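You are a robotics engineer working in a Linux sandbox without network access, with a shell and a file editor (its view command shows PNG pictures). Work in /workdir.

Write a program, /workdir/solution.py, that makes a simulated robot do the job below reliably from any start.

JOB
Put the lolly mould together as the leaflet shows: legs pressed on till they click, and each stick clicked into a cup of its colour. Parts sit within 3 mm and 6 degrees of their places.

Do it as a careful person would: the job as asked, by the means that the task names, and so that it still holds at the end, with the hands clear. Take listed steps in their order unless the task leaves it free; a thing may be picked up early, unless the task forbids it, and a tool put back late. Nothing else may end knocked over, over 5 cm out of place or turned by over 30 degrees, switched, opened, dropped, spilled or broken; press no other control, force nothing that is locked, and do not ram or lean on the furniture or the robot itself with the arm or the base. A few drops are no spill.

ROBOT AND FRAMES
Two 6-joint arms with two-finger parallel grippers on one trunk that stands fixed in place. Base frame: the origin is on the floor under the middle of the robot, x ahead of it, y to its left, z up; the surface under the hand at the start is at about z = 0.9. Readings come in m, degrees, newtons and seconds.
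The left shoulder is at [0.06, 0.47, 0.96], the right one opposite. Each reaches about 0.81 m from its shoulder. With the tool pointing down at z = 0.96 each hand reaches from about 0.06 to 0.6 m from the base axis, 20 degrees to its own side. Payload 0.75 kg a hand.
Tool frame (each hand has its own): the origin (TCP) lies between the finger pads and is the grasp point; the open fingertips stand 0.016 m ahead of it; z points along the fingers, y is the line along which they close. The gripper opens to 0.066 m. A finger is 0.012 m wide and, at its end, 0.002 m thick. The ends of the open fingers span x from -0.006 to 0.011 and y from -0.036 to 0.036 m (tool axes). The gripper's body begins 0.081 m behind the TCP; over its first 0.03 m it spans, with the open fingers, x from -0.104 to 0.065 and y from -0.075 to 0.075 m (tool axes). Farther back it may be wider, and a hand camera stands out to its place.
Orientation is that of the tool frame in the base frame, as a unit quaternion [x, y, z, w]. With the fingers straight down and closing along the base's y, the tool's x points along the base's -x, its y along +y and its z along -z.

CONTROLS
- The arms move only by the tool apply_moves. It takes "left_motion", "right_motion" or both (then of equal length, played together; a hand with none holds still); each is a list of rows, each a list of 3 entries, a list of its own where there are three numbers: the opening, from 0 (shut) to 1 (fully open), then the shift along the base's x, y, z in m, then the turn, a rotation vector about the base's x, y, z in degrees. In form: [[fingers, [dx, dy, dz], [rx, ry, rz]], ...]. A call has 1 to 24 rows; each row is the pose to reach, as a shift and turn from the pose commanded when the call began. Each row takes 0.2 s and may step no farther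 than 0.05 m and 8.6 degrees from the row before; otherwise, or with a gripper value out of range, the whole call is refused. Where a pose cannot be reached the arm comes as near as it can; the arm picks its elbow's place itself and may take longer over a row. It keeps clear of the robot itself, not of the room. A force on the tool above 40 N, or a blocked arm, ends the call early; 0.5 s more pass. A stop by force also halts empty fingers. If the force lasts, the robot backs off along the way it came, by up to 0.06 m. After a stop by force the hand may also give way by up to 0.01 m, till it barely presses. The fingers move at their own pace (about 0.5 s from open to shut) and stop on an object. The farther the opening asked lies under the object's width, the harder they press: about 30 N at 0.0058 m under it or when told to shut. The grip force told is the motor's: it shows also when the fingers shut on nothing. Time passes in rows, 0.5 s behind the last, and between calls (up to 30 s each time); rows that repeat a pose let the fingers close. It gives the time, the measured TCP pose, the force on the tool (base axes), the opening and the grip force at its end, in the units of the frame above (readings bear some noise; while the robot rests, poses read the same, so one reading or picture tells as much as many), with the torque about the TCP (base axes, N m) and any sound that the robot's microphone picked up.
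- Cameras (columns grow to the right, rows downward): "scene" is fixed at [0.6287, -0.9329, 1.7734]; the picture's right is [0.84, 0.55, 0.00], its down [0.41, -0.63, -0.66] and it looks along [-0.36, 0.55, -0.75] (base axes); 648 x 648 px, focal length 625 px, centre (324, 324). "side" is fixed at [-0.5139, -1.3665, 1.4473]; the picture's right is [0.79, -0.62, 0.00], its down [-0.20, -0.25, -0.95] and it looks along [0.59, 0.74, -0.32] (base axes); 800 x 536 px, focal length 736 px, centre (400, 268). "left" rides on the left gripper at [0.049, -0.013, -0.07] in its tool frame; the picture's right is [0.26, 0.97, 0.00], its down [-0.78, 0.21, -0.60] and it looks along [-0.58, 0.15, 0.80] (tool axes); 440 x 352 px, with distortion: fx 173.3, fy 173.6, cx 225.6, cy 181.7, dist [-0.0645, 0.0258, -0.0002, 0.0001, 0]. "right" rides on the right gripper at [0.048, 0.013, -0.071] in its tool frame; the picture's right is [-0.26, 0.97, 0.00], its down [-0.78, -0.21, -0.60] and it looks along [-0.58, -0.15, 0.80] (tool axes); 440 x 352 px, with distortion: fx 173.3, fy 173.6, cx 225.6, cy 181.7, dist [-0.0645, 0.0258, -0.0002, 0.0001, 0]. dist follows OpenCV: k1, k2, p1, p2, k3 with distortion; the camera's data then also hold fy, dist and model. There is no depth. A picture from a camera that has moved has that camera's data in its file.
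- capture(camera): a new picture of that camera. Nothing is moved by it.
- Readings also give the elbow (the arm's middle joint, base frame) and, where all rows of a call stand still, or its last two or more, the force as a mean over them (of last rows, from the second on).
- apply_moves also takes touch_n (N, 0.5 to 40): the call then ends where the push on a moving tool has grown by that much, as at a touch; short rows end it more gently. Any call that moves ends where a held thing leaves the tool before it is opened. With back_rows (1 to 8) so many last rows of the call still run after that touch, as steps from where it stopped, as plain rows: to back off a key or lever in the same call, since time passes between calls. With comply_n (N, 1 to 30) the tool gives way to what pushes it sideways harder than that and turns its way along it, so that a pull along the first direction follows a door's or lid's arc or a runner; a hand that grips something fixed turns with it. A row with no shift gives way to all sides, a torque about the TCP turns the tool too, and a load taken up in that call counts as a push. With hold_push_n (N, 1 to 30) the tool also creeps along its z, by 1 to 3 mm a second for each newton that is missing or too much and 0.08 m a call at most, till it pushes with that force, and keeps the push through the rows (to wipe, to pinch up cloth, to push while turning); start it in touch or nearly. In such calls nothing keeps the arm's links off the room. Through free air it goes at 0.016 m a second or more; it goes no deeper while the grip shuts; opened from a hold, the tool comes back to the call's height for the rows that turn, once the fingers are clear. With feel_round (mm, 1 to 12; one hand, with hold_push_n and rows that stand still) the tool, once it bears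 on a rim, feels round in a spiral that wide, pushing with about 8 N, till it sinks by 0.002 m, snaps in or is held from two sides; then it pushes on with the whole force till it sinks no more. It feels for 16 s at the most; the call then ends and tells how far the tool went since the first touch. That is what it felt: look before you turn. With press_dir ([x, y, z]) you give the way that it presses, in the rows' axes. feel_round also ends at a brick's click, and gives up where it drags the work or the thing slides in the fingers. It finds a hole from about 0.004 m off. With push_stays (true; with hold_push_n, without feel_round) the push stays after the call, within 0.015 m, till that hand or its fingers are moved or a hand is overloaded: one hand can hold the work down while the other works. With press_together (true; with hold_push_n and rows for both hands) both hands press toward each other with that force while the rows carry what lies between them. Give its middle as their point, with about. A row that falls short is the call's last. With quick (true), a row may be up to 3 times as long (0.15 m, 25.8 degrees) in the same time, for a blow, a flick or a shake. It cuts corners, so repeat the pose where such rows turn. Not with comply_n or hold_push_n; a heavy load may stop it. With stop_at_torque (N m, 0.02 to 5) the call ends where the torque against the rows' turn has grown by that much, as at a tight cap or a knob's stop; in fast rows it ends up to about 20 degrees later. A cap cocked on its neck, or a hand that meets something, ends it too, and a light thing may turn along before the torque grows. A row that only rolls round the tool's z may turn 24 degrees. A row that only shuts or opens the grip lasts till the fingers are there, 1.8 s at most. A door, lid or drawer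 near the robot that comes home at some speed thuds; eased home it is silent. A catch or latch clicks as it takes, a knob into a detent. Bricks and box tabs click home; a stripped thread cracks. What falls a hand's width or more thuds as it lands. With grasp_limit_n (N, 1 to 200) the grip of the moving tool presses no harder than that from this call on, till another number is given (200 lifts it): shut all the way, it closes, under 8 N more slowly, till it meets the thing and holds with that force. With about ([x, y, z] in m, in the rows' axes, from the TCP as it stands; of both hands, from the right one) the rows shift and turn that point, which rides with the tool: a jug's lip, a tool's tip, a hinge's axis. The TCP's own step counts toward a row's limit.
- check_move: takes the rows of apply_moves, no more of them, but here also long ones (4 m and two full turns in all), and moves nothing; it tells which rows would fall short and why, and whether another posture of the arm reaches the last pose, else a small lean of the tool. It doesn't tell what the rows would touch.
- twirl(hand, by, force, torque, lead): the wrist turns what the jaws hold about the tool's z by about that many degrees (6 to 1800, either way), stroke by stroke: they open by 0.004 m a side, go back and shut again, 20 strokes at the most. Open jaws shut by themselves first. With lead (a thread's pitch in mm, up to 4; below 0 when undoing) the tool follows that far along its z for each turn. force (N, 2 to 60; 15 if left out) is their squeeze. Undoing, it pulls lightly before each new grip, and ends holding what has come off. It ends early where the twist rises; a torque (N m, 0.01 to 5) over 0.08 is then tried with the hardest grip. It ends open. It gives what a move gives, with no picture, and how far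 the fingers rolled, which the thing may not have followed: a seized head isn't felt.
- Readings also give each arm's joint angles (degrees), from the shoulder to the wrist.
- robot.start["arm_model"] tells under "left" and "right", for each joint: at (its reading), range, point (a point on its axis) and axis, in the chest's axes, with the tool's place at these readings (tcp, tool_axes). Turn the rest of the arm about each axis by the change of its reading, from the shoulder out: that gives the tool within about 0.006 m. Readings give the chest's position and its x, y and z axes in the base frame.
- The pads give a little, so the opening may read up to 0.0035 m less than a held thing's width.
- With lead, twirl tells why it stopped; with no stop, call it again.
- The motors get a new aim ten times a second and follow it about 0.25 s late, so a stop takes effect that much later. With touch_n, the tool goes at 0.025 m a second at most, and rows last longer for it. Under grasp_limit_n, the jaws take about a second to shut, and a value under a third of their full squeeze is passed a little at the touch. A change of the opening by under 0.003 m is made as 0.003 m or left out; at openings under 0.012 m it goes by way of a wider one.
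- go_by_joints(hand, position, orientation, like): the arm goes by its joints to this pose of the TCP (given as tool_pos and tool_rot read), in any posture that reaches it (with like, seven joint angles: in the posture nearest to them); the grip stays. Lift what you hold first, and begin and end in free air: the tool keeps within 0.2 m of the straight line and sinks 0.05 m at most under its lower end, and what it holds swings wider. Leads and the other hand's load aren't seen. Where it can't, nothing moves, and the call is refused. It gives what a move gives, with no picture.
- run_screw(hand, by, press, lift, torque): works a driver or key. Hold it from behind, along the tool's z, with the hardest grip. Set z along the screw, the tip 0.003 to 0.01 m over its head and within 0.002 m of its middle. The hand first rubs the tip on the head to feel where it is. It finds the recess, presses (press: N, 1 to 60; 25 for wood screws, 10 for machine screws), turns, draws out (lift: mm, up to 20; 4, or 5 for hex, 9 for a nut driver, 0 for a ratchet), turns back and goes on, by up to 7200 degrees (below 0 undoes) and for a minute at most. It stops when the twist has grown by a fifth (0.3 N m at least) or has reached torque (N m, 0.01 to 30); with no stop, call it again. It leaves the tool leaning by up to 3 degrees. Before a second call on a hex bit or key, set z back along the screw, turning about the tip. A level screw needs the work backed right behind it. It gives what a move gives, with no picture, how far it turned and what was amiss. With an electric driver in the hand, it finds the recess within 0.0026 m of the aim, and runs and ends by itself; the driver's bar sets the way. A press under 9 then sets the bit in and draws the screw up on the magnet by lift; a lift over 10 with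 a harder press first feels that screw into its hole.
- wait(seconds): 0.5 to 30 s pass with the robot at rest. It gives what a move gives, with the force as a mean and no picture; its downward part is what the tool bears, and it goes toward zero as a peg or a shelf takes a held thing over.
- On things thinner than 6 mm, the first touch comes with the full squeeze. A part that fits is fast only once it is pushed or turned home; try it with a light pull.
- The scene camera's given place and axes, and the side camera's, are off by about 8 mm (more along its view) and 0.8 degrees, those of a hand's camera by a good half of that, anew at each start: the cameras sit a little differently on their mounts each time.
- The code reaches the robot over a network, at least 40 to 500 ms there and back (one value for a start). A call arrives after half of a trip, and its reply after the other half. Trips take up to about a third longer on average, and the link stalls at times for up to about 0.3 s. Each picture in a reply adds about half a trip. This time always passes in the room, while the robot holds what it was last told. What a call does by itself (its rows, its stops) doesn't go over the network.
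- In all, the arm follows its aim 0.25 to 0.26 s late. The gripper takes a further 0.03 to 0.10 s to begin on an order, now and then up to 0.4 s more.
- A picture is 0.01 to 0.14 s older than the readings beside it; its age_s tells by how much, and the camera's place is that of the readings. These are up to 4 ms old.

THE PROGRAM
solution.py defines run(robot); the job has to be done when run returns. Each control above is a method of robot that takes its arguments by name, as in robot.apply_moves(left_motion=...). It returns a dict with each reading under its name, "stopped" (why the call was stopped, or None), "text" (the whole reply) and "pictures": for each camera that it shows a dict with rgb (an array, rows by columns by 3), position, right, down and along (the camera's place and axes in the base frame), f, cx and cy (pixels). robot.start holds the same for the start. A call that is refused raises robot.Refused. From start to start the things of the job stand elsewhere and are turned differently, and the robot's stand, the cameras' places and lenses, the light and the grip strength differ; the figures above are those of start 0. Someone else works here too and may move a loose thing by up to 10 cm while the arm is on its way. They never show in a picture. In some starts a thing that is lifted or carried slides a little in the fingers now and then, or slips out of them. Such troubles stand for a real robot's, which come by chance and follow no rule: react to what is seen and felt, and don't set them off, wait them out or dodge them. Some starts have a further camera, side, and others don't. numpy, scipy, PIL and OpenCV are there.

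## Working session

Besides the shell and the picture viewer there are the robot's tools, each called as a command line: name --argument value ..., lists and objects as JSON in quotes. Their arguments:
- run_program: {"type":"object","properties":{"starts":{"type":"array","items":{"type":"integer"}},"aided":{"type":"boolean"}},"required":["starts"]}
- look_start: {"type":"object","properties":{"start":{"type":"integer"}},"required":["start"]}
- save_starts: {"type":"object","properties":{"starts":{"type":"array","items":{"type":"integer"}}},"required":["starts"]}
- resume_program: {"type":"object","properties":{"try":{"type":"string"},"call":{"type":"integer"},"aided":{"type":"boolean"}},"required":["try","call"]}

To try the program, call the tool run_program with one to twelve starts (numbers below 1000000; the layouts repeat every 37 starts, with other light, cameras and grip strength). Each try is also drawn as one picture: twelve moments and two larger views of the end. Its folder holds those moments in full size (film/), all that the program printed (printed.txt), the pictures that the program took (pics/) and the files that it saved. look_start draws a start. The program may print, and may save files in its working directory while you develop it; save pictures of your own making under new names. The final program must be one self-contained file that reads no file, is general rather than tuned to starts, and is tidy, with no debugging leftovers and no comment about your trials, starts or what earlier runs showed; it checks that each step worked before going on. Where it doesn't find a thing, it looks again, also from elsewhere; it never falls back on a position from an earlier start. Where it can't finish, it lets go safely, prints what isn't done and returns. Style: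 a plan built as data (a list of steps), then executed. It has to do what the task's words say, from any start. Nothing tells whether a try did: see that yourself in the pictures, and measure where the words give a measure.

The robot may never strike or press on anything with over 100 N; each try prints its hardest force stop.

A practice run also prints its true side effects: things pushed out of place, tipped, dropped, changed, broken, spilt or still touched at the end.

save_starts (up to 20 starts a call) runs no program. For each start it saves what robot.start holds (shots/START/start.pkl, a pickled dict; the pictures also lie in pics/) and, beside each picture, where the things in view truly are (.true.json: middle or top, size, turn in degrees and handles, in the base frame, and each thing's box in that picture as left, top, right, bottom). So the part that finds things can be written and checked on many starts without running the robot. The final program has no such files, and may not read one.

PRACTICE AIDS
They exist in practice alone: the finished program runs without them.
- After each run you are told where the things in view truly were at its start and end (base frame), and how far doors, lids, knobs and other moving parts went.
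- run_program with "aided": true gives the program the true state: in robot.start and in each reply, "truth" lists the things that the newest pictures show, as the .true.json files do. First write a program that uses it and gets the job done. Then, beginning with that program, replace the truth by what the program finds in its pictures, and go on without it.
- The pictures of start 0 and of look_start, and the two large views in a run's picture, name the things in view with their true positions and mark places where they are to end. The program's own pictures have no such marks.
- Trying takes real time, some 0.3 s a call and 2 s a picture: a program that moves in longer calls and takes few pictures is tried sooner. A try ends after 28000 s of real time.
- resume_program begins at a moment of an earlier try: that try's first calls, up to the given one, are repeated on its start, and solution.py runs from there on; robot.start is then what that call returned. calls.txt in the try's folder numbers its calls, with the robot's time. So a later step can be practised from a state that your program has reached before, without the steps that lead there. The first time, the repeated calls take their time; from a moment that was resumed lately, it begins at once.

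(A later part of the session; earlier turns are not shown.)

```bash
cd /workdir/dev; ls; wc -l src/*; cat src/a_base.py src/b_*.py
```

```text
ba.py
ba2.py
ba3.py
ba_collect.py
brief.py
build.py
cmp.py
e1.py
exp1.py
explib.py
geo.py
grid.py
hook.py
lib.py
mock.py
mont.py
show.py
src
sub.py
t_bar.py
t_ctl.py
t_ctl2.py
t_ctl3.py
t_ctl4.py
t_ctl5.py
t_ctl6.py
t_cup.py
t_fing.py
t_fing2.py
t_fing3.py
t_fing4.py
t_held.py
t_plan.py
t_play.py
t_sig.py
t_top.py
t_world.py
  100 src/a_base.py
  142 src/b_shapes.py
   86 src/c_models.py
  119 src/d_view.py
  238 src/e_filter.py
   59 src/f_chain.py
  163 src/g_arm.py
  119 src/h_room.py
  312 src/i_world.py
  206 src/j_routes.py
  134 src/k_work.py
  241 src/l_run.py
 1919 total
"""Puts the lolly mould together: two legs, the holder bar, six cups, six sticks.

Everything is located by fitting the parts' outlines to the hand cameras' pictures. One filter
holds the parts' poses together with the errors of the arms and cameras. Parts that the right hand
cannot reach are brought to it by the left hand.
"""
from contextlib import suppress
from functools import cached_property, lru_cache
from itertools import product
from types import SimpleNamespace

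import cv2
import numpy as np
from scipy.spatial import ConvexHull
from scipy.spatial.transform import Rotation

MM = 1e-3
DEG = np.pi / 180
TABLE = 0.9
UP = np.array([0.0, 0.0, 1.0])
HANDS = ("left", "right")


class Failed(Exception):
    """A step did not work out; the text says why."""


# ---------------------------------------------------------------- poses (4 x 4 matrices)

def pose(R=np.eye(3), t=(0, 0, 0)):
    T = np.eye(4)
    T[:3, :3] = R
    T[:3, 3] = t
    return T


def rot(vector):
    return cv2.Rodrigues(np.asarray(vector, float).reshape(3, 1))[0]


def turns(axis, angles):
    """Rotations about one axis by an array of angles."""
    K, angles = np.cross(np.eye(3), axis), np.asarray(angles)[..., None, None]
    return np.eye(3) + np.sin(angles) * K + (1 - np.cos(angles)) * K @ K


def rotvec(R):
    return Rotation.from_matrix(R[:3, :3]).as_rotvec()


def at(x=0.0, y=0.0, z=0.0, yaw=0.0):
    return pose(rot([0, 0, yaw]), (x, y, z))


def shifted(T, shift):
    return pose(T[:3, :3], T[:3, 3] + shift)


def inverse(T):
    return pose(T[:3, :3].T, -T[:3, :3].T @ T[:3, 3])


def carry(T, points):
    return np.asarray(points) @ T[:3, :3].T + T[:3, 3]


def nudge(T, d):
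    """T turned by d[:3] and shifted by d[3:], both in its own axes."""
    return T @ pose(rot(d[:3]), d[3:])


def unit(v):
    return v / np.maximum(np.linalg.norm(v, axis=-1, keepdims=True), 1e-12)


def adjoint(T):
    """Maps a small motion in T's own axes to one about the base frame's origin."""
    R = T[:3, :3]
    return np.block([[R, np.zeros((3, 3))], [np.cross(T[:3, 3], R.T).T, R]])


def turn_onto(a, b):
    """The shortest rotation that takes direction a to direction b."""
    axis = np.cross(a, b)
    return rot(unit(axis) * np.arctan2(np.linalg.norm(axis), a @ b))


def angle_between(a, b):
    return np.arctan2(np.linalg.norm(np.cross(a, b)), a @ b)


def yaw_of(T):
    return np.arctan2(T[1, 0], T[0, 0])


def blend(A, B, s):
    """The pose that lies the share s of the way from A to B."""
    turn = rotvec(B[:3, :3] @ A[:3, :3].T)
    return pose(rot(turn * s) @ A[:3, :3], A[:3, 3] + s * (B[:3, 3] - A[:3, 3]))


# ---------------------------------------------------------------- shapes
# outline(eye, step) gives the edge points seen from eye, with tangents and outward directions;
# hides(eye, points, grow) tells which lines of sight pass through the shape;
# distance(points) is the distance from its surface; points lie on it. All in the owner's frame.

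def dotted(a, b, spacing):
    return np.linspace(a, b, 2 + int(np.linalg.norm(b - a) / spacing))


class Lathe:
    """A solid of revolution; the profile (r, z in mm) runs from the bottom's middle to the top's."""

    def __init__(self, profile, centre=(0, 0), look=None):
        self.profile = np.array(profile, float) * MM
        self.centre = np.array([centre[0], centre[1], 0.0]) * MM
        self.look = look
        self.runs = np.diff(self.profile, axis=0)
        self.normals = unit(np.stack([self.runs[:, 1], -self.runs[:, 0]], 1))
        rings = np.vstack([dotted(a, b, 12 * MM) for a, b in zip(self.profile[1:-2], self.profile[2:-1])])
        self.points = self.centre + np.array([(r * np.cos(a), r * np.sin(a), z) for r, z in np.unique(rings, axis=0)
                                              for a in np.linspace(0, 2 * np.pi, 4 + int(r / (1.5 * MM)), endpoint=False)])

    def outline(self, eye, step):
        eye = eye - self.centre
        reach, heading = np.hypot(eye[0], eye[1]) + 1e-9, np.arctan2(eye[1], eye[0])
        rows = []
        for i, ((r, z), run, (nr, nz)) in enumerate(zip(self.profile, self.runs, self.normals)):
            length = np.hypot(*run)
            cosine = (r * nr - nz * (eye[2] - z)) / (nr * reach) if abs(nr) > 1e-6 else 2.0
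            if abs(cosine) < 1 and length > 0.7 * step:
                count = max(1, int(length / step))
                s = (np.arange(count) + 0.5) / count
                for side in (-1, 1):
                    a = heading + side * np.arccos(cosine)
                    out = np.array([np.cos(a), np.sin(a), 0.0])
                    P = np.outer(r + s * run[0], out) + np.outer(z + s * run[1], UP)
                    rows.append(np.hstack([P, np.tile(np.r_[unit(run[0] * out + run[1] * UP), nr * out + nz * UP], (count, 1))]))
            before = self.normals[i - 1]
            if i and before[0] * nz - before[1] * nr > 1e-6:
                a = np.linspace(0, 2 * np.pi, max(10, int(2 * np.pi * r / step)), endpoint=False)
                out = np.stack([np.cos(a + heading), np.sin(a + heading), 0 * a], 1)
                facing = [n[0] * (reach * np.cos(a) - r) + n[1] * (eye[2] - z) > 0 for n in (before, (nr, nz))]
                ring = np.hstack([r * out + z * UP, np.cross(UP, out), (before[0] + nr) * out + (before[1] + nz) * UP])
                rows.append(ring[facing[0] != facing[1]])
        rows = np.vstack(rows) if rows else np.zeros((0, 9))
        rows[:, :3] += self.centre
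        return rows

    def hides(self, eye, points, grow):
        eye = eye - self.centre
        ray = points - self.centre - eye
        rise = np.where(np.abs(ray[:, 2]) < 1e-9, 1e-9, ray[:, 2])
        tall = self.runs[:, 1] + 2 * min(grow, 0) > 0
        r, z, dr, dz = np.hstack([self.profile[:-1], self.runs])[tall].T[:, :, None]
        low, high = (z - grow - eye[2]) / rise, (z + dz + grow - eye[2]) / rise
        first = np.maximum(np.minimum(low, high), 0)
        last = np.minimum(np.maximum(low, high), 1 - 3 * max(grow, 0) / np.linalg.norm(ray, axis=1))
        r0, r1 = r + grow + dr / dz * (eye[2] - z), dr / dz * rise
        a = ray[:, 0] ** 2 + ray[:, 1] ** 2 - r1 ** 2
        b = ray[:, :2] @ eye[:2] - r0 * r1
        t = np.stack([first, last, np.minimum(np.maximum(-b / np.maximum(a, 1e-12), first), last)])
        return ((first < last) & ((a * t * t + 2 * b * t + eye[:2] @ eye[:2] - r0 * r0).min(0) < 0)).any(0)

    def distance(self, points):
        local = points - self.centre
        rz = np.stack([np.hypot(local[..., 0], local[..., 1]), local[..., 2]], -1)[..., None, :] - self.profile[:-1]
        s = np.clip((rz * self.runs).sum(-1) / (self.runs ** 2).sum(-1), 0, 1)
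        gap = np.linalg.norm(rz - s[..., None] * self.runs, axis=-1).min(-1)
        radius = np.interp(local[..., 2], self.profile[:, 1] + np.arange(len(self.profile)) * 1e-9, self.profile[:, 0])
        return np.where(rz[..., 0, 0] < radius, -gap, gap)


class Block:
    """The convex hull of some corners (mm). It hides things and is in the way, but has no outline."""
    look = None

    def __init__(self, corners, spacing=15):
        corners = np.array(corners, float) * MM
        hull = ConvexHull(corners)
        self.planes = np.unique(hull.equations.round(6), axis=0)
        edges = [np.intersect1d(hull.simplices[i], hull.simplices[j]) for i, near in enumerate(hull.neighbors) for j in near
                 if i < j and hull.equations[i, :3] @ hull.equations[j, :3] < 0.99]
        self.points = np.unique(np.vstack([dotted(*corners[edge], spacing * MM) for edge in edges]), axis=0)

    def hides(self, eye, points, grow):
        start = self.planes[:, :3] @ eye + self.planes[:, 3] - grow
        if start.max() < 15 * MM:       # the camera's own housing
            return np.zeros(len(points), bool)
        rate = (points - eye) @ self.planes[:, :3].T
        t = -start / np.where(np.abs(rate) < 1e-12, 1e-12, rate)
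        enter = np.where(rate < 0, t, 0).max(1)
        leave = np.where(rate < 0, 1, t).min(1)
        return enter < np.minimum(leave, 1 - 3 * max(grow, 0) / np.linalg.norm(points - eye, axis=1))

    def distance(self, points):
        return (points @ self.planes[:, :3].T + self.planes[:, 3]).max(-1)


class Edge:
    """A line (corners in mm) round a level face, which lies to its left.

    seen: "always"; "far" where the wall below it faces away; "near" where that wall faces the eye.
    """
    points = np.zeros((0, 3))

    def __init__(self, corners, look, seen="always", closed=True):
        corners = np.array(corners, float) * MM
        self.corners = np.vstack([corners, corners[:1]]) if closed else corners
        self.look, self.seen = look, seen
        self.runs = np.diff(self.corners, axis=0)
        self.marks = np.r_[0, np.cumsum(np.linalg.norm(self.runs, axis=1))]

    def outline(self, eye, step):
        count = max(8, int(self.marks[-1] / step))
        s = (np.arange(count) + 0.5) / count * self.marks[-1]
        i = np.searchsorted(self.marks, s) - 1
        along = unit(self.runs[i])
        P = self.corners[i] + along * (s - self.marks[i])[:, None]
        out = np.cross(along, UP)
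        near = ((eye - P) * out).sum(1) > 0
        keep = {"always": near | True, "far": ~near, "near": near}[self.seen]
        return np.hstack([P, along, out])[keep]


def box(xs, ys, zs):
    return Block([(x, y, z) for x in xs for y in ys for z in zs])


def rectangle(xs, ys, z):
    return [(xs[0], ys[0], z), (xs[1], ys[0], z), (xs[1], ys[1], z), (xs[0], ys[1], z)]


def rounded(half_x, half_y, radius, z):
    return [(sx * (half_x - radius) + radius * np.cos(a), sy * (half_y - radius) + radius * np.sin(a), z)
            for k, (sx, sy) in enumerate([(1, 1), (-1, 1), (-1, -1), (1, -1)])
            for a in np.linspace(k, k + 1, 7) * np.pi / 2]


def hole(x, y, z, radius):
    return [(x + radius * np.cos(a), y - radius * np.sin(a), z) for a in np.linspace(0, 2 * np.pi, 36, endpoint=False)]
```

```bash
cd /workdir/dev; cat src/c_*.py src/d_*.py src/e_*.py
```

```text
# ---------------------------------------------------------------- the things (mm)
# Round parts have their origin at the middle of their lower end, the long ones at the middle of
# their underside with x along them. The kit's origin lies under the bar's bed, y away from the robot.

COLOURS = ("pink", "yellow", "teal")
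CUP_HOLES = (-110, -66, -22, 22, 66, 110)
PEGS = (-146, 146)
KIT_SLOTS = (-150, -90, -30, 30, 90, 150)
KIT_ROWS = {"stick": 61, "cup": 121}
KIT_LEGS = ((-190.5, -3), (190.5, -3))
KIT_TOP, KIT_PLATE, KIT_SOCKET, KIT_BED = 21, 6, 4, 14
STAND_FLOOR, PEG_TOP, SHOULDER, BAR_TOP, COLLAR, CUP_TOP, PLUG, DISC = 3, 17, 82.5, 10, 63, 78, 46.3, 52.4

PROFILES = {
    "cup": [(0, 0), (7, 0), (10.1, 3.6), (14.7, 59.8), (17.8, 64.6), (18, CUP_TOP), (0, CUP_TOP)],
    "stick": [(0, 0), (2.8, 0), (3.3, 1.5), (3.4, PLUG), (13.1, PLUG), (14.1, PLUG + 2), (14.1, DISC), (19.4, DISC), (19.4, 55.2),
              (7.1, 55.2), (7.5, 91.8), (5.3, 95), (0, 95)],
    "leg": [(0, 0), (12, 0), (12, 4.8), (9.2, 15.6), (9.1, SHOULDER), (5.1, SHOULDER), (5.1, 95.4), (3.9, 98), (0, 98)],
}


def part_shapes(kind, colour=None):
    if kind != "bar":
        return [Lathe(PROFILES[kind], look=colour or "any")]
    return ([box((-161, 161), (-24, 24), (0, BAR_TOP)), Edge(rectangle((-161, 161), (-24, 24), BAR_TOP), "bright")]
            + [Edge(hole(x, 0, BAR_TOP, 16.5), "bright") for x in CUP_HOLES]
            + [Edge(hole(x, 0, BAR_TOP, 5.6), "bright") for x in PEGS])


def stand_shapes():
    rim = [box((-155, 155), (y, y + 2), (0, 12.5)) for y in (-42, 40)] + [box((x, x + 2), (-32, 32), (0, 12.5)) for x in (-164.5, 162.5)]
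    pegs = [Lathe([(0, STAND_FLOOR), (4.7, STAND_FLOOR), (4.7, 14.6), (3.6, 15.8), (0, PEG_TOP)], (x, 0), "any") for x in PEGS]
    return rim + pegs + [box((-158, 158), (-36, 36), (0, STAND_FLOOR)), Edge(rounded(165, 42.5, 14, 12.9), "white")]


def kit_shapes():
    block, plate = rectangle((-210, 210), (31, 153), KIT_TOP), rectangle((-210, 210), (-31, 31), KIT_PLATE)
    return ([box((-210, 210), (31, 153), (0, KIT_TOP)), box((-210, 210), (-31, 31), (0, KIT_PLATE)),
             Edge(block[1:] + block[:1], "grey", "far", False), Edge(plate[3:] + plate[:3], "grey", "far", False),
             Edge(block[:2], "bright", "near", False)]
            + [box((x - 4, x + 4), (-28, 28), (KIT_PLATE, KIT_BED)) for x in (-80, 80)]
            + [box((x - 4, x + 4), (y - 4, y + 4), (KIT_PLATE, PEG_TOP)) for x, y in KIT_LEGS]
            + [Edge(hole(x, KIT_ROWS[kind], KIT_TOP, r), "bright") for x in KIT_SLOTS for kind, r in (("cup", 13), ("stick", 3.5))])


def leaflet_shapes():
    """The board with the leaflet, which leans back to the right of the kit; in the kit's frame."""
    return [Block([(x, y, z) for x in (630, 1070) for y, z in ((-15, 0), (200, 0), (125, 270), (160, 270))], 25)]


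class Lines:
    """Straight pieces of outline (start, end, outward direction), as on the fingers."""
    look, points = "dark", Edge.points

    def __init__(self, pieces):
        self.pieces = np.array(pieces, float) * MM

    def outline(self, eye, step):
        rows = []
        for start, end, out in self.pieces:
            count = max(3, int(np.linalg.norm(end - start) / step))
            s = (np.arange(count) + 0.5) / count
            rows.append(np.hstack([start + np.outer(s, end - start), np.tile(np.r_[unit(end - start), out], (count, 1))]))
        return np.vstack(rows)


# One finger, its y counted from the face that grips.
FINGER = dict(tip=(9, 0.07, 15.5), toe=(-0.9, -0.18, 14.9), tip_back=(9, 0.44, 15.5), knee=(20, 4, -39),
              knee_back=(19.8, 22.7, -37.2), heel=(-24.7, 6.16, -52.9))


def hand_shapes(gap):
    shapes = [box((-25, 25), (-79, 79), (-110, -78)), box((20, 69), (-33, 33), (-112, -66)),
              box((-108, -20), (-27, 27), (-142, -81)), box((-38, 38), (-41, 41), (-235, -108))]
    for side in (-1, 1):
        def placed(points):
            return [(x, side * (y + gap / MM / 2), z) for x, y, z in points]
        tip, toe, tip_back, knee, knee_back, heel = FINGER.values()
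        shapes += [Block(placed([tip, toe, tip_back, (-1, 1.5, 15), knee, knee_back, heel, (-25, 24, -52)]), 6),
                   Block(placed([(x, y, z) for x, z in ((21, -38), (27, -44), (27, -54), (20, -81), (-27, -81), (-27, -52))
                                 for y in (4, 25)])),
                   Lines([placed([tip_back, knee_back]) + [(1, side, 1)], placed([tip, toe]) + [(0, -side, 1)],
                          placed([toe, heel]) + [(-1, -side, 0)]])]
    return shapes


# ---------------------------------------------------------------- pictures

# How an edge looks: weights of red, green and blue for a value that falls from inside to outside.
# Other looks are a colour's name, "any" for every edge, and "pale", which prefers those against the wood.
LOOKS = {"bright": (0.33, 0.33, 0.33), "dark": (-0.33, -0.33, -0.33), "white": (-0.35, 0.15, 1.0), "grey": (-1.0, 0.0, 1.0)}


def ramp(value, low, high):
    return np.clip((value - low) / (high - low), 0, 1)


class View:
    """One picture with its lens."""

    def __init__(self, picture):
        self.image = cv2.GaussianBlur(np.asarray(picture["rgb"], np.float32), (0, 0), 0.7)
        self.size = np.array(self.image.shape[1::-1])
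        self.focal = np.array([picture["f"], picture.get("fy", picture["f"])])
        self.centre = np.array([picture["cx"], picture["cy"]])
        self.distortion = np.array(picture.get("dist", np.zeros(5)), float)
        hue, saturation, value = cv2.split(cv2.cvtColor(self.image / 255, cv2.COLOR_RGB2HSV))

        def near(middle, half):
            return ramp(np.abs((hue - middle + 180) % 360 - 180), half + 6, half - 6) * ramp(value, 0.10, 0.18)
        self.shares = {"pink": near(340, 26) * ramp(saturation, 0.18, 0.34),
                       "yellow": near(46, 15) * ramp(saturation, 0.52, 0.68),
                       "teal": near(170, 35) * ramp(saturation, 0.18, 0.36)}
        self.coolness = np.log((self.image[..., 2] + 8) / (self.image[..., 0] + 8))
        self.fields, self.fits = {}, {}

    def project(self, points):
        """Pixels of points given in the camera's axes."""
        xy = points[..., :2] / np.maximum(points[..., 2:], 1e-4)
        r2 = np.minimum((xy ** 2).sum(-1, keepdims=True), 5.0)
        k1, k2, p1, p2, k3 = self.distortion
        x, y = xy[..., :1], xy[..., 1:]
        skew = np.concatenate([2 * p1 * x * y + p2 * (r2 + 2 * x * x), p1 * (r2 + 2 * y * y) + 2 * p2 * x * y], -1)
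        return (xy * (1 + r2 * (k1 + r2 * (k2 + r2 * k3))) + skew) * self.focal + self.centre

    def rays(self, pixels):
        """Lines of sight of pixels, in the camera's axes."""
        rays = np.concatenate([(pixels - self.centre) / self.focal, np.ones(pixels.shape[:-1] + (1,))], -1)
        for _ in range(12):
            rays[..., :2] += (pixels - self.project(rays)) / self.focal
        return rays

    def contains(self, pixels, margin=3):
        return ((pixels > margin) & (pixels < self.size - 1 - margin)).all(-1)

    @staticmethod
    def read(image, pixels):
        pixels = pixels.astype(np.float32)
        return cv2.remap(image, pixels[..., 0], pixels[..., 1], cv2.INTER_LINEAR, borderMode=cv2.BORDER_REPLICATE)

    def field(self, look, blur):
        """Where edges of this look face (as x + iy), evened out in strength and blurred, for coarse searches."""
        if (look, blur) not in self.fields:
            if look in COLOURS:
                value = cv2.GaussianBlur(self.shares[look], (0, 0), 0.8) * 100
            elif look == "dark":
                value = -45 * np.log(self.image.mean(2).clip(25, 130))
            elif look in ("white", "pale"):
                value = 100 * self.coolness
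            else:
                value = self.image @ np.float32(LOOKS.get(look, LOOKS["bright"]))
            fall = -np.dstack(np.gradient(value)[::-1])
            strength = np.linalg.norm(fall, axis=2, keepdims=True)
            fall = cv2.GaussianBlur((fall * strength / (strength ** 2 + 25)).astype(np.float32), (0, 0), blur) * blur / 1.2
            self.fields[look, blur] = np.pad(fall[1:-1, 1:-1, 0] + 1j * fall[1:-1, 1:-1, 1], 1)
        return self.fields[look, blur]

    def agreement(self, pixels, normals, looks, blur):
        """How well each row of pixels lies on edges that face the normals' way."""
        total = np.zeros(len(pixels))
        column, row = (np.rint(pixels[..., k].clip(0, self.size[k] - 1)).astype(np.int32) for k in (0, 1))
        index = row * int(self.size[0]) + column
        for look in set(looks):
            chosen = looks == look
            facing = (self.field(look, blur).take(index[:, chosen]) * (normals[chosen] @ [1, -1j]).astype(np.complex64)).real
            total += (np.abs(facing) * 0.6 if look == "any" else facing).sum(1)
        return total / len(looks)

    def shows(self, colour, pixels):
        """The share of some pixels that have a colour."""
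        return self.read(self.shares[colour], pixels[None]).mean()

    def find_edges(self, pixels, normals, looks, reach):
        """For each point: the offset of the best edge along its normal, how clear that edge is,
        and whether the point lies amid its own colour, where no edge can be expected."""
        offsets = np.arange(-reach - 2.5, reach + 2.6, 0.5)
        lines = pixels[:, None] + offsets[:, None] * normals[:, None]
        beside = (normals[:, ::-1] * [1, -1])[:, None]
        profile = sum(self.read(self.image, lines + k * beside) for k in (-1, 0, 1)) / 3
        fall = profile[:, 2:-6] - profile[:, 6:-2]
        strength = np.linalg.norm(fall, axis=2) * 0.58
        gate = np.ones_like(strength)
        amid = np.zeros(len(pixels), bool)
        for look in set(looks):
            chosen = looks == look
            if look in LOOKS:
                strength[chosen] = fall[chosen] @ np.float32(LOOKS[look])
            if look == "dark":
                gate[chosen] = ramp(profile[chosen, :-8].mean(2), 110, 70) * ramp(profile[chosen, 8:].mean(2), 70, 100)
            elif look in ("white", "pale"):
                coolness = self.read(self.coolness, lines[chosen])
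                gate[chosen] = ramp(coolness[:, :-8] - coolness[:, 8:], 0.04, 0.14).clip(0.4 * (look == "pale"))
            elif look in COLOURS:
                share = self.read(self.shares[look], lines[chosen])
                inside = self.read(self.shares[look], lines[chosen] - normals[chosen, None])
                gate[chosen] = (0.55 + 0.45 * np.maximum(share, inside)[:, :-8]) * (1 - share[:, 8:])
                amid[chosen] = share[:, len(offsets) // 2 - 3:len(offsets) // 2 + 5].min(1) > 0.5
        before, here, after = strength[:, :-2], strength[:, 1:-1], strength[:, 2:]
        clear = np.where((here >= before) & (here > after), gate[:, 1:-1] * ramp(here, 3, 8) * here / (np.abs(here) + 10), 0)
        best = (clear * np.exp(-0.5 * (offsets[5:-5] / reach) ** 2)).argmax(1)
        before, here, after, clear = (a[np.arange(len(best)), best] for a in (before, here, after, clear))
        fine = 0.25 * (after - before) / np.maximum(2 * here - before - after, 1e-6)
        return offsets[5:-5][best] + fine.clip(-0.25, 0.25), clear, amid


# ---------------------------------------------------------------- the filter

def spread(turn, shift):
    """Six standard deviations, from degrees and mm (one number or three each)."""
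    return np.r_[np.broadcast_to(turn, 3) * DEG, np.broadcast_to(shift, 3) * MM]


class Estimate:
    """All unknown errors as one Gaussian."""

    def __init__(self):
        self.mean = np.zeros(0)
        self.cov = np.zeros((0, 0))

    def add(self, count):
        self.mean = np.r_[self.mean, np.zeros(count)]
        self.cov = np.pad(self.cov, (0, count))
        return slice(len(self.mean) - count, len(self.mean))

    def reset(self, block, cov):
        self.mean[block] = 0
        self.cov[block, :] = self.cov[:, block] = 0
        self.cov[block, block] = cov

    def fade(self, block, kept, sigma):
        """Keeps a share of what is known about a block; the rest is drawn anew."""
        self.mean[block] *= kept
        self.cov[block, :] *= kept
        self.cov[:, block] *= kept
        self.cov[block, block] += (1 - kept ** 2) * np.diag(sigma ** 2)

    def measure(self, gains, surprise, sigma):
        """Takes in one measured value, given by how much it exceeds what was expected."""
        reach = self.cov @ gains
        share = reach / (gains @ reach + sigma ** 2)
        self.mean, self.cov = self.mean + share * surprise, self.cov - np.outer(share, reach)

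    def saved(self):
        return self.mean.copy(), self.cov.copy()

    def restore(self, saved):
        self.mean, self.cov = saved[0].copy(), saved[1].copy()


class Body:
    """A rigid thing whose pose is estimated relative to a parent (None: the base frame)."""

    def __init__(self, estimate, kind, shapes=(), colour=None):
        self.estimate, self.kind, self.colour = estimate, kind, colour
        self.block = estimate.add(6)
        self.parent, self.anchor, self.known = None, np.eye(4), False
        self.reshape(shapes)

    def reshape(self, shapes):
        self.shapes = list(shapes)
        self.drawn = [shape for shape in shapes if shape.look]
        self.solids = [shape for shape in shapes if len(shape.points)]
        self.points = np.vstack([shape.points for shape in self.solids] or [np.zeros((1, 3))])
        self.middle = (self.points.min(0) + self.points.max(0)) / 2
        self.radius = np.linalg.norm(self.points - self.middle, axis=1).max()

    def __str__(self):
        return f"{self.colour} {self.kind}" if self.colour else self.kind

    def put(self, parent, local, sigma, pivot=None):
        """Sets the pose anew; sigma is given in the parent's axes, with the turns about pivot."""
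        self.parent, self.anchor, self.known = parent, local, True
        self.estimate.reset(self.block, self.covariance(local, sigma, pivot))

    def loosen(self, sigma, pivot=None):
        """Allows for an unknown motion; sigma is given as for put."""
        self.estimate.cov[self.block, self.block] += self.covariance(self.local, sigma, pivot)

    @staticmethod
    def covariance(local, sigma, pivot):
        to_own = adjoint(inverse(local) @ pose(t=local[:3, 3] if pivot is None else pivot))
        return to_own @ np.diag(sigma ** 2) @ to_own.T

    @property
    def local(self):
        return nudge(self.anchor, self.estimate.mean[self.block])

    @property
    def pose(self):
        return self.local if self.parent is None else self.parent.pose @ self.local

    def off(self, place):
        """How far its lower end (the bar: its worse end) lies beside and above a place, and how much it tilts."""
        ends = np.array([[x * MM, 0, 0] for x in (PEGS if self.kind == "bar" else [0])])
        T = self.pose
        gaps = carry(T, ends) - carry(place, ends)
        return np.linalg.norm(gaps[:, :2], axis=1).max(), gaps[:, 2].max(), angle_between(T[:3, 2], place[:3, 2])

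    def jacobian(self):
        """How the body moves with the filter's unknowns."""
        J = np.zeros((6, len(self.estimate.mean))) if self.parent is None else self.parent.jacobian()
        J[:, self.block] += adjoint(self.pose)
        return J


class Outline:
    """The visible edge points of a body in a view, as predicted now."""

    def __init__(self, view, camera, body, others, spacing=3.0):
        camera_pose, body_pose = camera.pose, body.pose
        eye = carry(inverse(body_pose), camera_pose[:3, 3])
        step = max(np.linalg.norm(eye), 0.09) * spacing / view.focal[0]
        found = [(shape.outline(eye, step), shape.look) for shape in body.drawn]
        rows = np.vstack([rows for rows, _ in found])
        looks = np.concatenate([[look] * len(rows) for rows, look in found if len(rows)] or [[]])
        self.to_camera = inverse(camera_pose)
        to_camera = self.to_camera @ body_pose
        seen = carry(to_camera, rows[:, :3])
        keep = (seen[:, 2] > 0.015) & view.contains(view.project(seen))
        self.index = np.flatnonzero(keep)
        for other in [body] * (body.kind != "tool") + [o for o in others if o is not body]:
            to_other = inverse(other.pose) @ body_pose
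            other_eye, points = carry(to_other, eye), carry(to_other, rows[self.index, :3])
            passing = np.linalg.norm(np.cross(unit(points - other_eye), other.middle - other_eye), axis=1) < other.radius + 2 * MM
            if passing.any():
                grow = -0.3 * MM if other is body else HALO.get(other.kind, 0.8) * MM
                hidden = np.any([shape.hides(other_eye, points, grow) for shape in other.solids], 0)
                self.index = self.index[~hidden]
        rows, self.looks = rows[self.index], looks[self.index]
        self.count = len(rows)
        self.points = carry(body_pose, rows[:, :3])
        seen = carry(to_camera, rows[:, :3])
        self.pixels = view.project(seen)
        # Pixels per metre that a point moves along the base frame's axes.
        self.rates = np.stack([view.project(seen + axis * 1e-5) - self.pixels for axis in camera_pose[:3, :3]], -1) / 1e-5
        along = np.einsum("nij,nj->ni", self.rates, rows[:, 3:6] @ body_pose[:3, :3].T)
        across = np.cross(rows[:, 3:6], rows[:, :3] - eye)
        across *= np.sign((across * rows[:, 6:]).sum(1))[:, None]
        normals = unit(along[:, ::-1] * [1, -1])
        outward = np.einsum("nij,nj->ni", self.rates, across @ body_pose[:3, :3].T)
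        self.normals = normals * np.sign((normals * outward).sum(1))[:, None]

    def gains(self):
        """Pixels that each point moves along its normal, for a small motion of the body."""
        g = np.einsum("ni,nij->nj", self.normals, self.rates)
        return np.hstack([np.cross(self.points, g), g])


# Edges are not looked for this close (mm) to something in front of them.
HALO = {"tool": 1.5, "kit": -0.3, "stand": -0.3, "bar": 0.0}


# The share of its outline that has to be found for a body to count as seen.
NEEDED = {"tool": 0.9, "bar": 0.72, "stand": 0.65, "kit": 0.65, "leg": 0.55, "cup": 0.65, "stick": 0.65}
# The number of edge points that it takes to find it anew.
MIN_HITS = {"bar": 90, "stand": 55, "leg": 20, "cup": 16, "stick": 14}


class Fit:
    """What came of laying a body's outline on a picture."""

    def __init__(self, body, count, hits=0, misses=0, surprise=0.0):
        self.count, self.hits, self.surprise = count, hits, surprise
        self.score = hits / max(hits + misses, 1)
        self.merit = hits - 2 * misses - surprise ** 2 / 2
        self.good = hits >= 12 and self.score > NEEDED[body.kind] and surprise < 6

    def __bool__(self):
        return bool(self.good)


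def coarse_motion(view, outline, cov, limit):
    """Searches an outline's likely motions, up to limit pixels, on a grid; gives the one that suits the picture best."""
    some = slice(None, None, max(1, outline.count // 90))
    points, rates = outline.points[some], outline.rates[some]
    moves = np.concatenate([np.cross(points[:, None], rates), rates], -1).reshape(-1, 6)
    values, vectors = np.linalg.eigh(cov)
    root = vectors * np.sqrt(values.clip(0))
    _, sizes, modes = np.linalg.svd(moves @ root / np.sqrt(len(points)), full_matrices=False)
    if sizes[0] < 1.0:
        return np.zeros(6)
    spans = np.minimum(3 * sizes, limit)
    cell = 2.0
    while np.prod(2 * np.floor(spans / cell) + 1) > 60000:
        cell *= 1.15
    axes = [np.arange(-np.floor(span / cell), np.floor(span / cell) + 1) * cell for span in spans]
    grid = np.stack(np.meshgrid(*axes), -1).reshape(-1, 6)
    grid = grid[((grid / np.maximum(spans, 1e-9)) ** 2).sum(1) < 1.2] / np.maximum(sizes, 1e-9)
    motions = grid @ modes @ root.T
    pixels = np.float32(outline.pixels[some]) + (np.float32(motions) @ np.float32(moves.T)).reshape(len(grid), -1, 2)
    look = outline.normals[some], outline.looks[some], 1.2 if cell < 3 else 2.0
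    unlikely = 0.006 * (grid ** 2).sum(1)
    best = np.argsort(unlikely - view.agreement(pixels, *look))[:1500]
    motions = motions[best]
    moved = points + np.cross(motions[:, None, :3], points) + motions[:, None, 3:]
    return motions[(view.agreement(view.project(carry(outline.to_camera, moved)), *look) - unlikely[best]).argmax()]


def fit(view, camera, body, others, limit=30):
    """Lays the body's outline on the picture; where it suits, the estimate takes it in."""
    estimate = body.estimate
    outline = Outline(view, camera, body, others)
    if outline.count < 12:
        return Fit(body, outline.count)
    before = estimate.mean.copy()
    link = body.jacobian() - camera.jacobian()
    reach = estimate.cov @ link.T
    cov = link @ reach
    estimate.mean = before + reach @ np.linalg.pinv(cov, 1e-10) @ coarse_motion(view, outline, cov, limit)
    for search, tolerance in ((4, 2.5), (3, 1.5), (2.5, 1.0), (2, 0.7), (2, 0.7)):
        outline = Outline(view, camera, body, others)
        if outline.count < 10:
            estimate.mean = before
            return Fit(body, outline.count)
        offsets, clear, amid = view.find_edges(outline.pixels, outline.normals, outline.looks, search)
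        # The last column lets all edges lie a little outward or inward, as blur and glare make them.
        gains = np.hstack([outline.gains(), np.ones((outline.count, 1))])
        link = body.jacobian() - camera.jacobian()
        reach = estimate.cov @ link.T
        cov = link @ reach
        moved = link @ (estimate.mean - before)
        left = offsets
        for _ in range(4):
            weights = clear / (1 + (left / tolerance) ** 2) ** 2
            weights = weights / 0.4 ** 2 / np.sqrt(max(1, weights.sum() / 12))
            info = gains.T @ (gains * weights[:, None]) + np.diag([0] * 6 + [1 / 0.3 ** 2])
            pull = gains.T @ (weights * offsets)
            info6 = info[:6, :6] - np.outer(info[:6, 6], info[:6, 6]) / info[6, 6]
            force = np.linalg.solve(np.eye(6) + info6 @ cov, pull[:6] - info[:6, 6] * pull[6] / info[6, 6] + info6 @ moved)
            step = cov @ force - moved
            left = offsets - gains @ np.r_[step, (pull[6] - info[6, :6] @ step) / info[6, 6]]
        estimate.mean = before + reach @ force
    hits = (clear > 0.25) & (np.abs(left) < 1.0)
    hits &= not body.colour or view.shows(body.colour, outline.pixels - 1.5 * outline.normals) > 0.3
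    result = Fit(body, outline.count, int(hits.sum()), int((~hits & ~amid).sum()), float(np.sqrt(max(force @ cov @ force, 0))))
    if result:
        estimate.cov = estimate.cov - reach @ np.linalg.solve(np.eye(6) + info6 @ cov, info6) @ reach.T
        estimate.cov = (estimate.cov + estimate.cov.T) / 2
    else:
        estimate.mean = before
    return result
```

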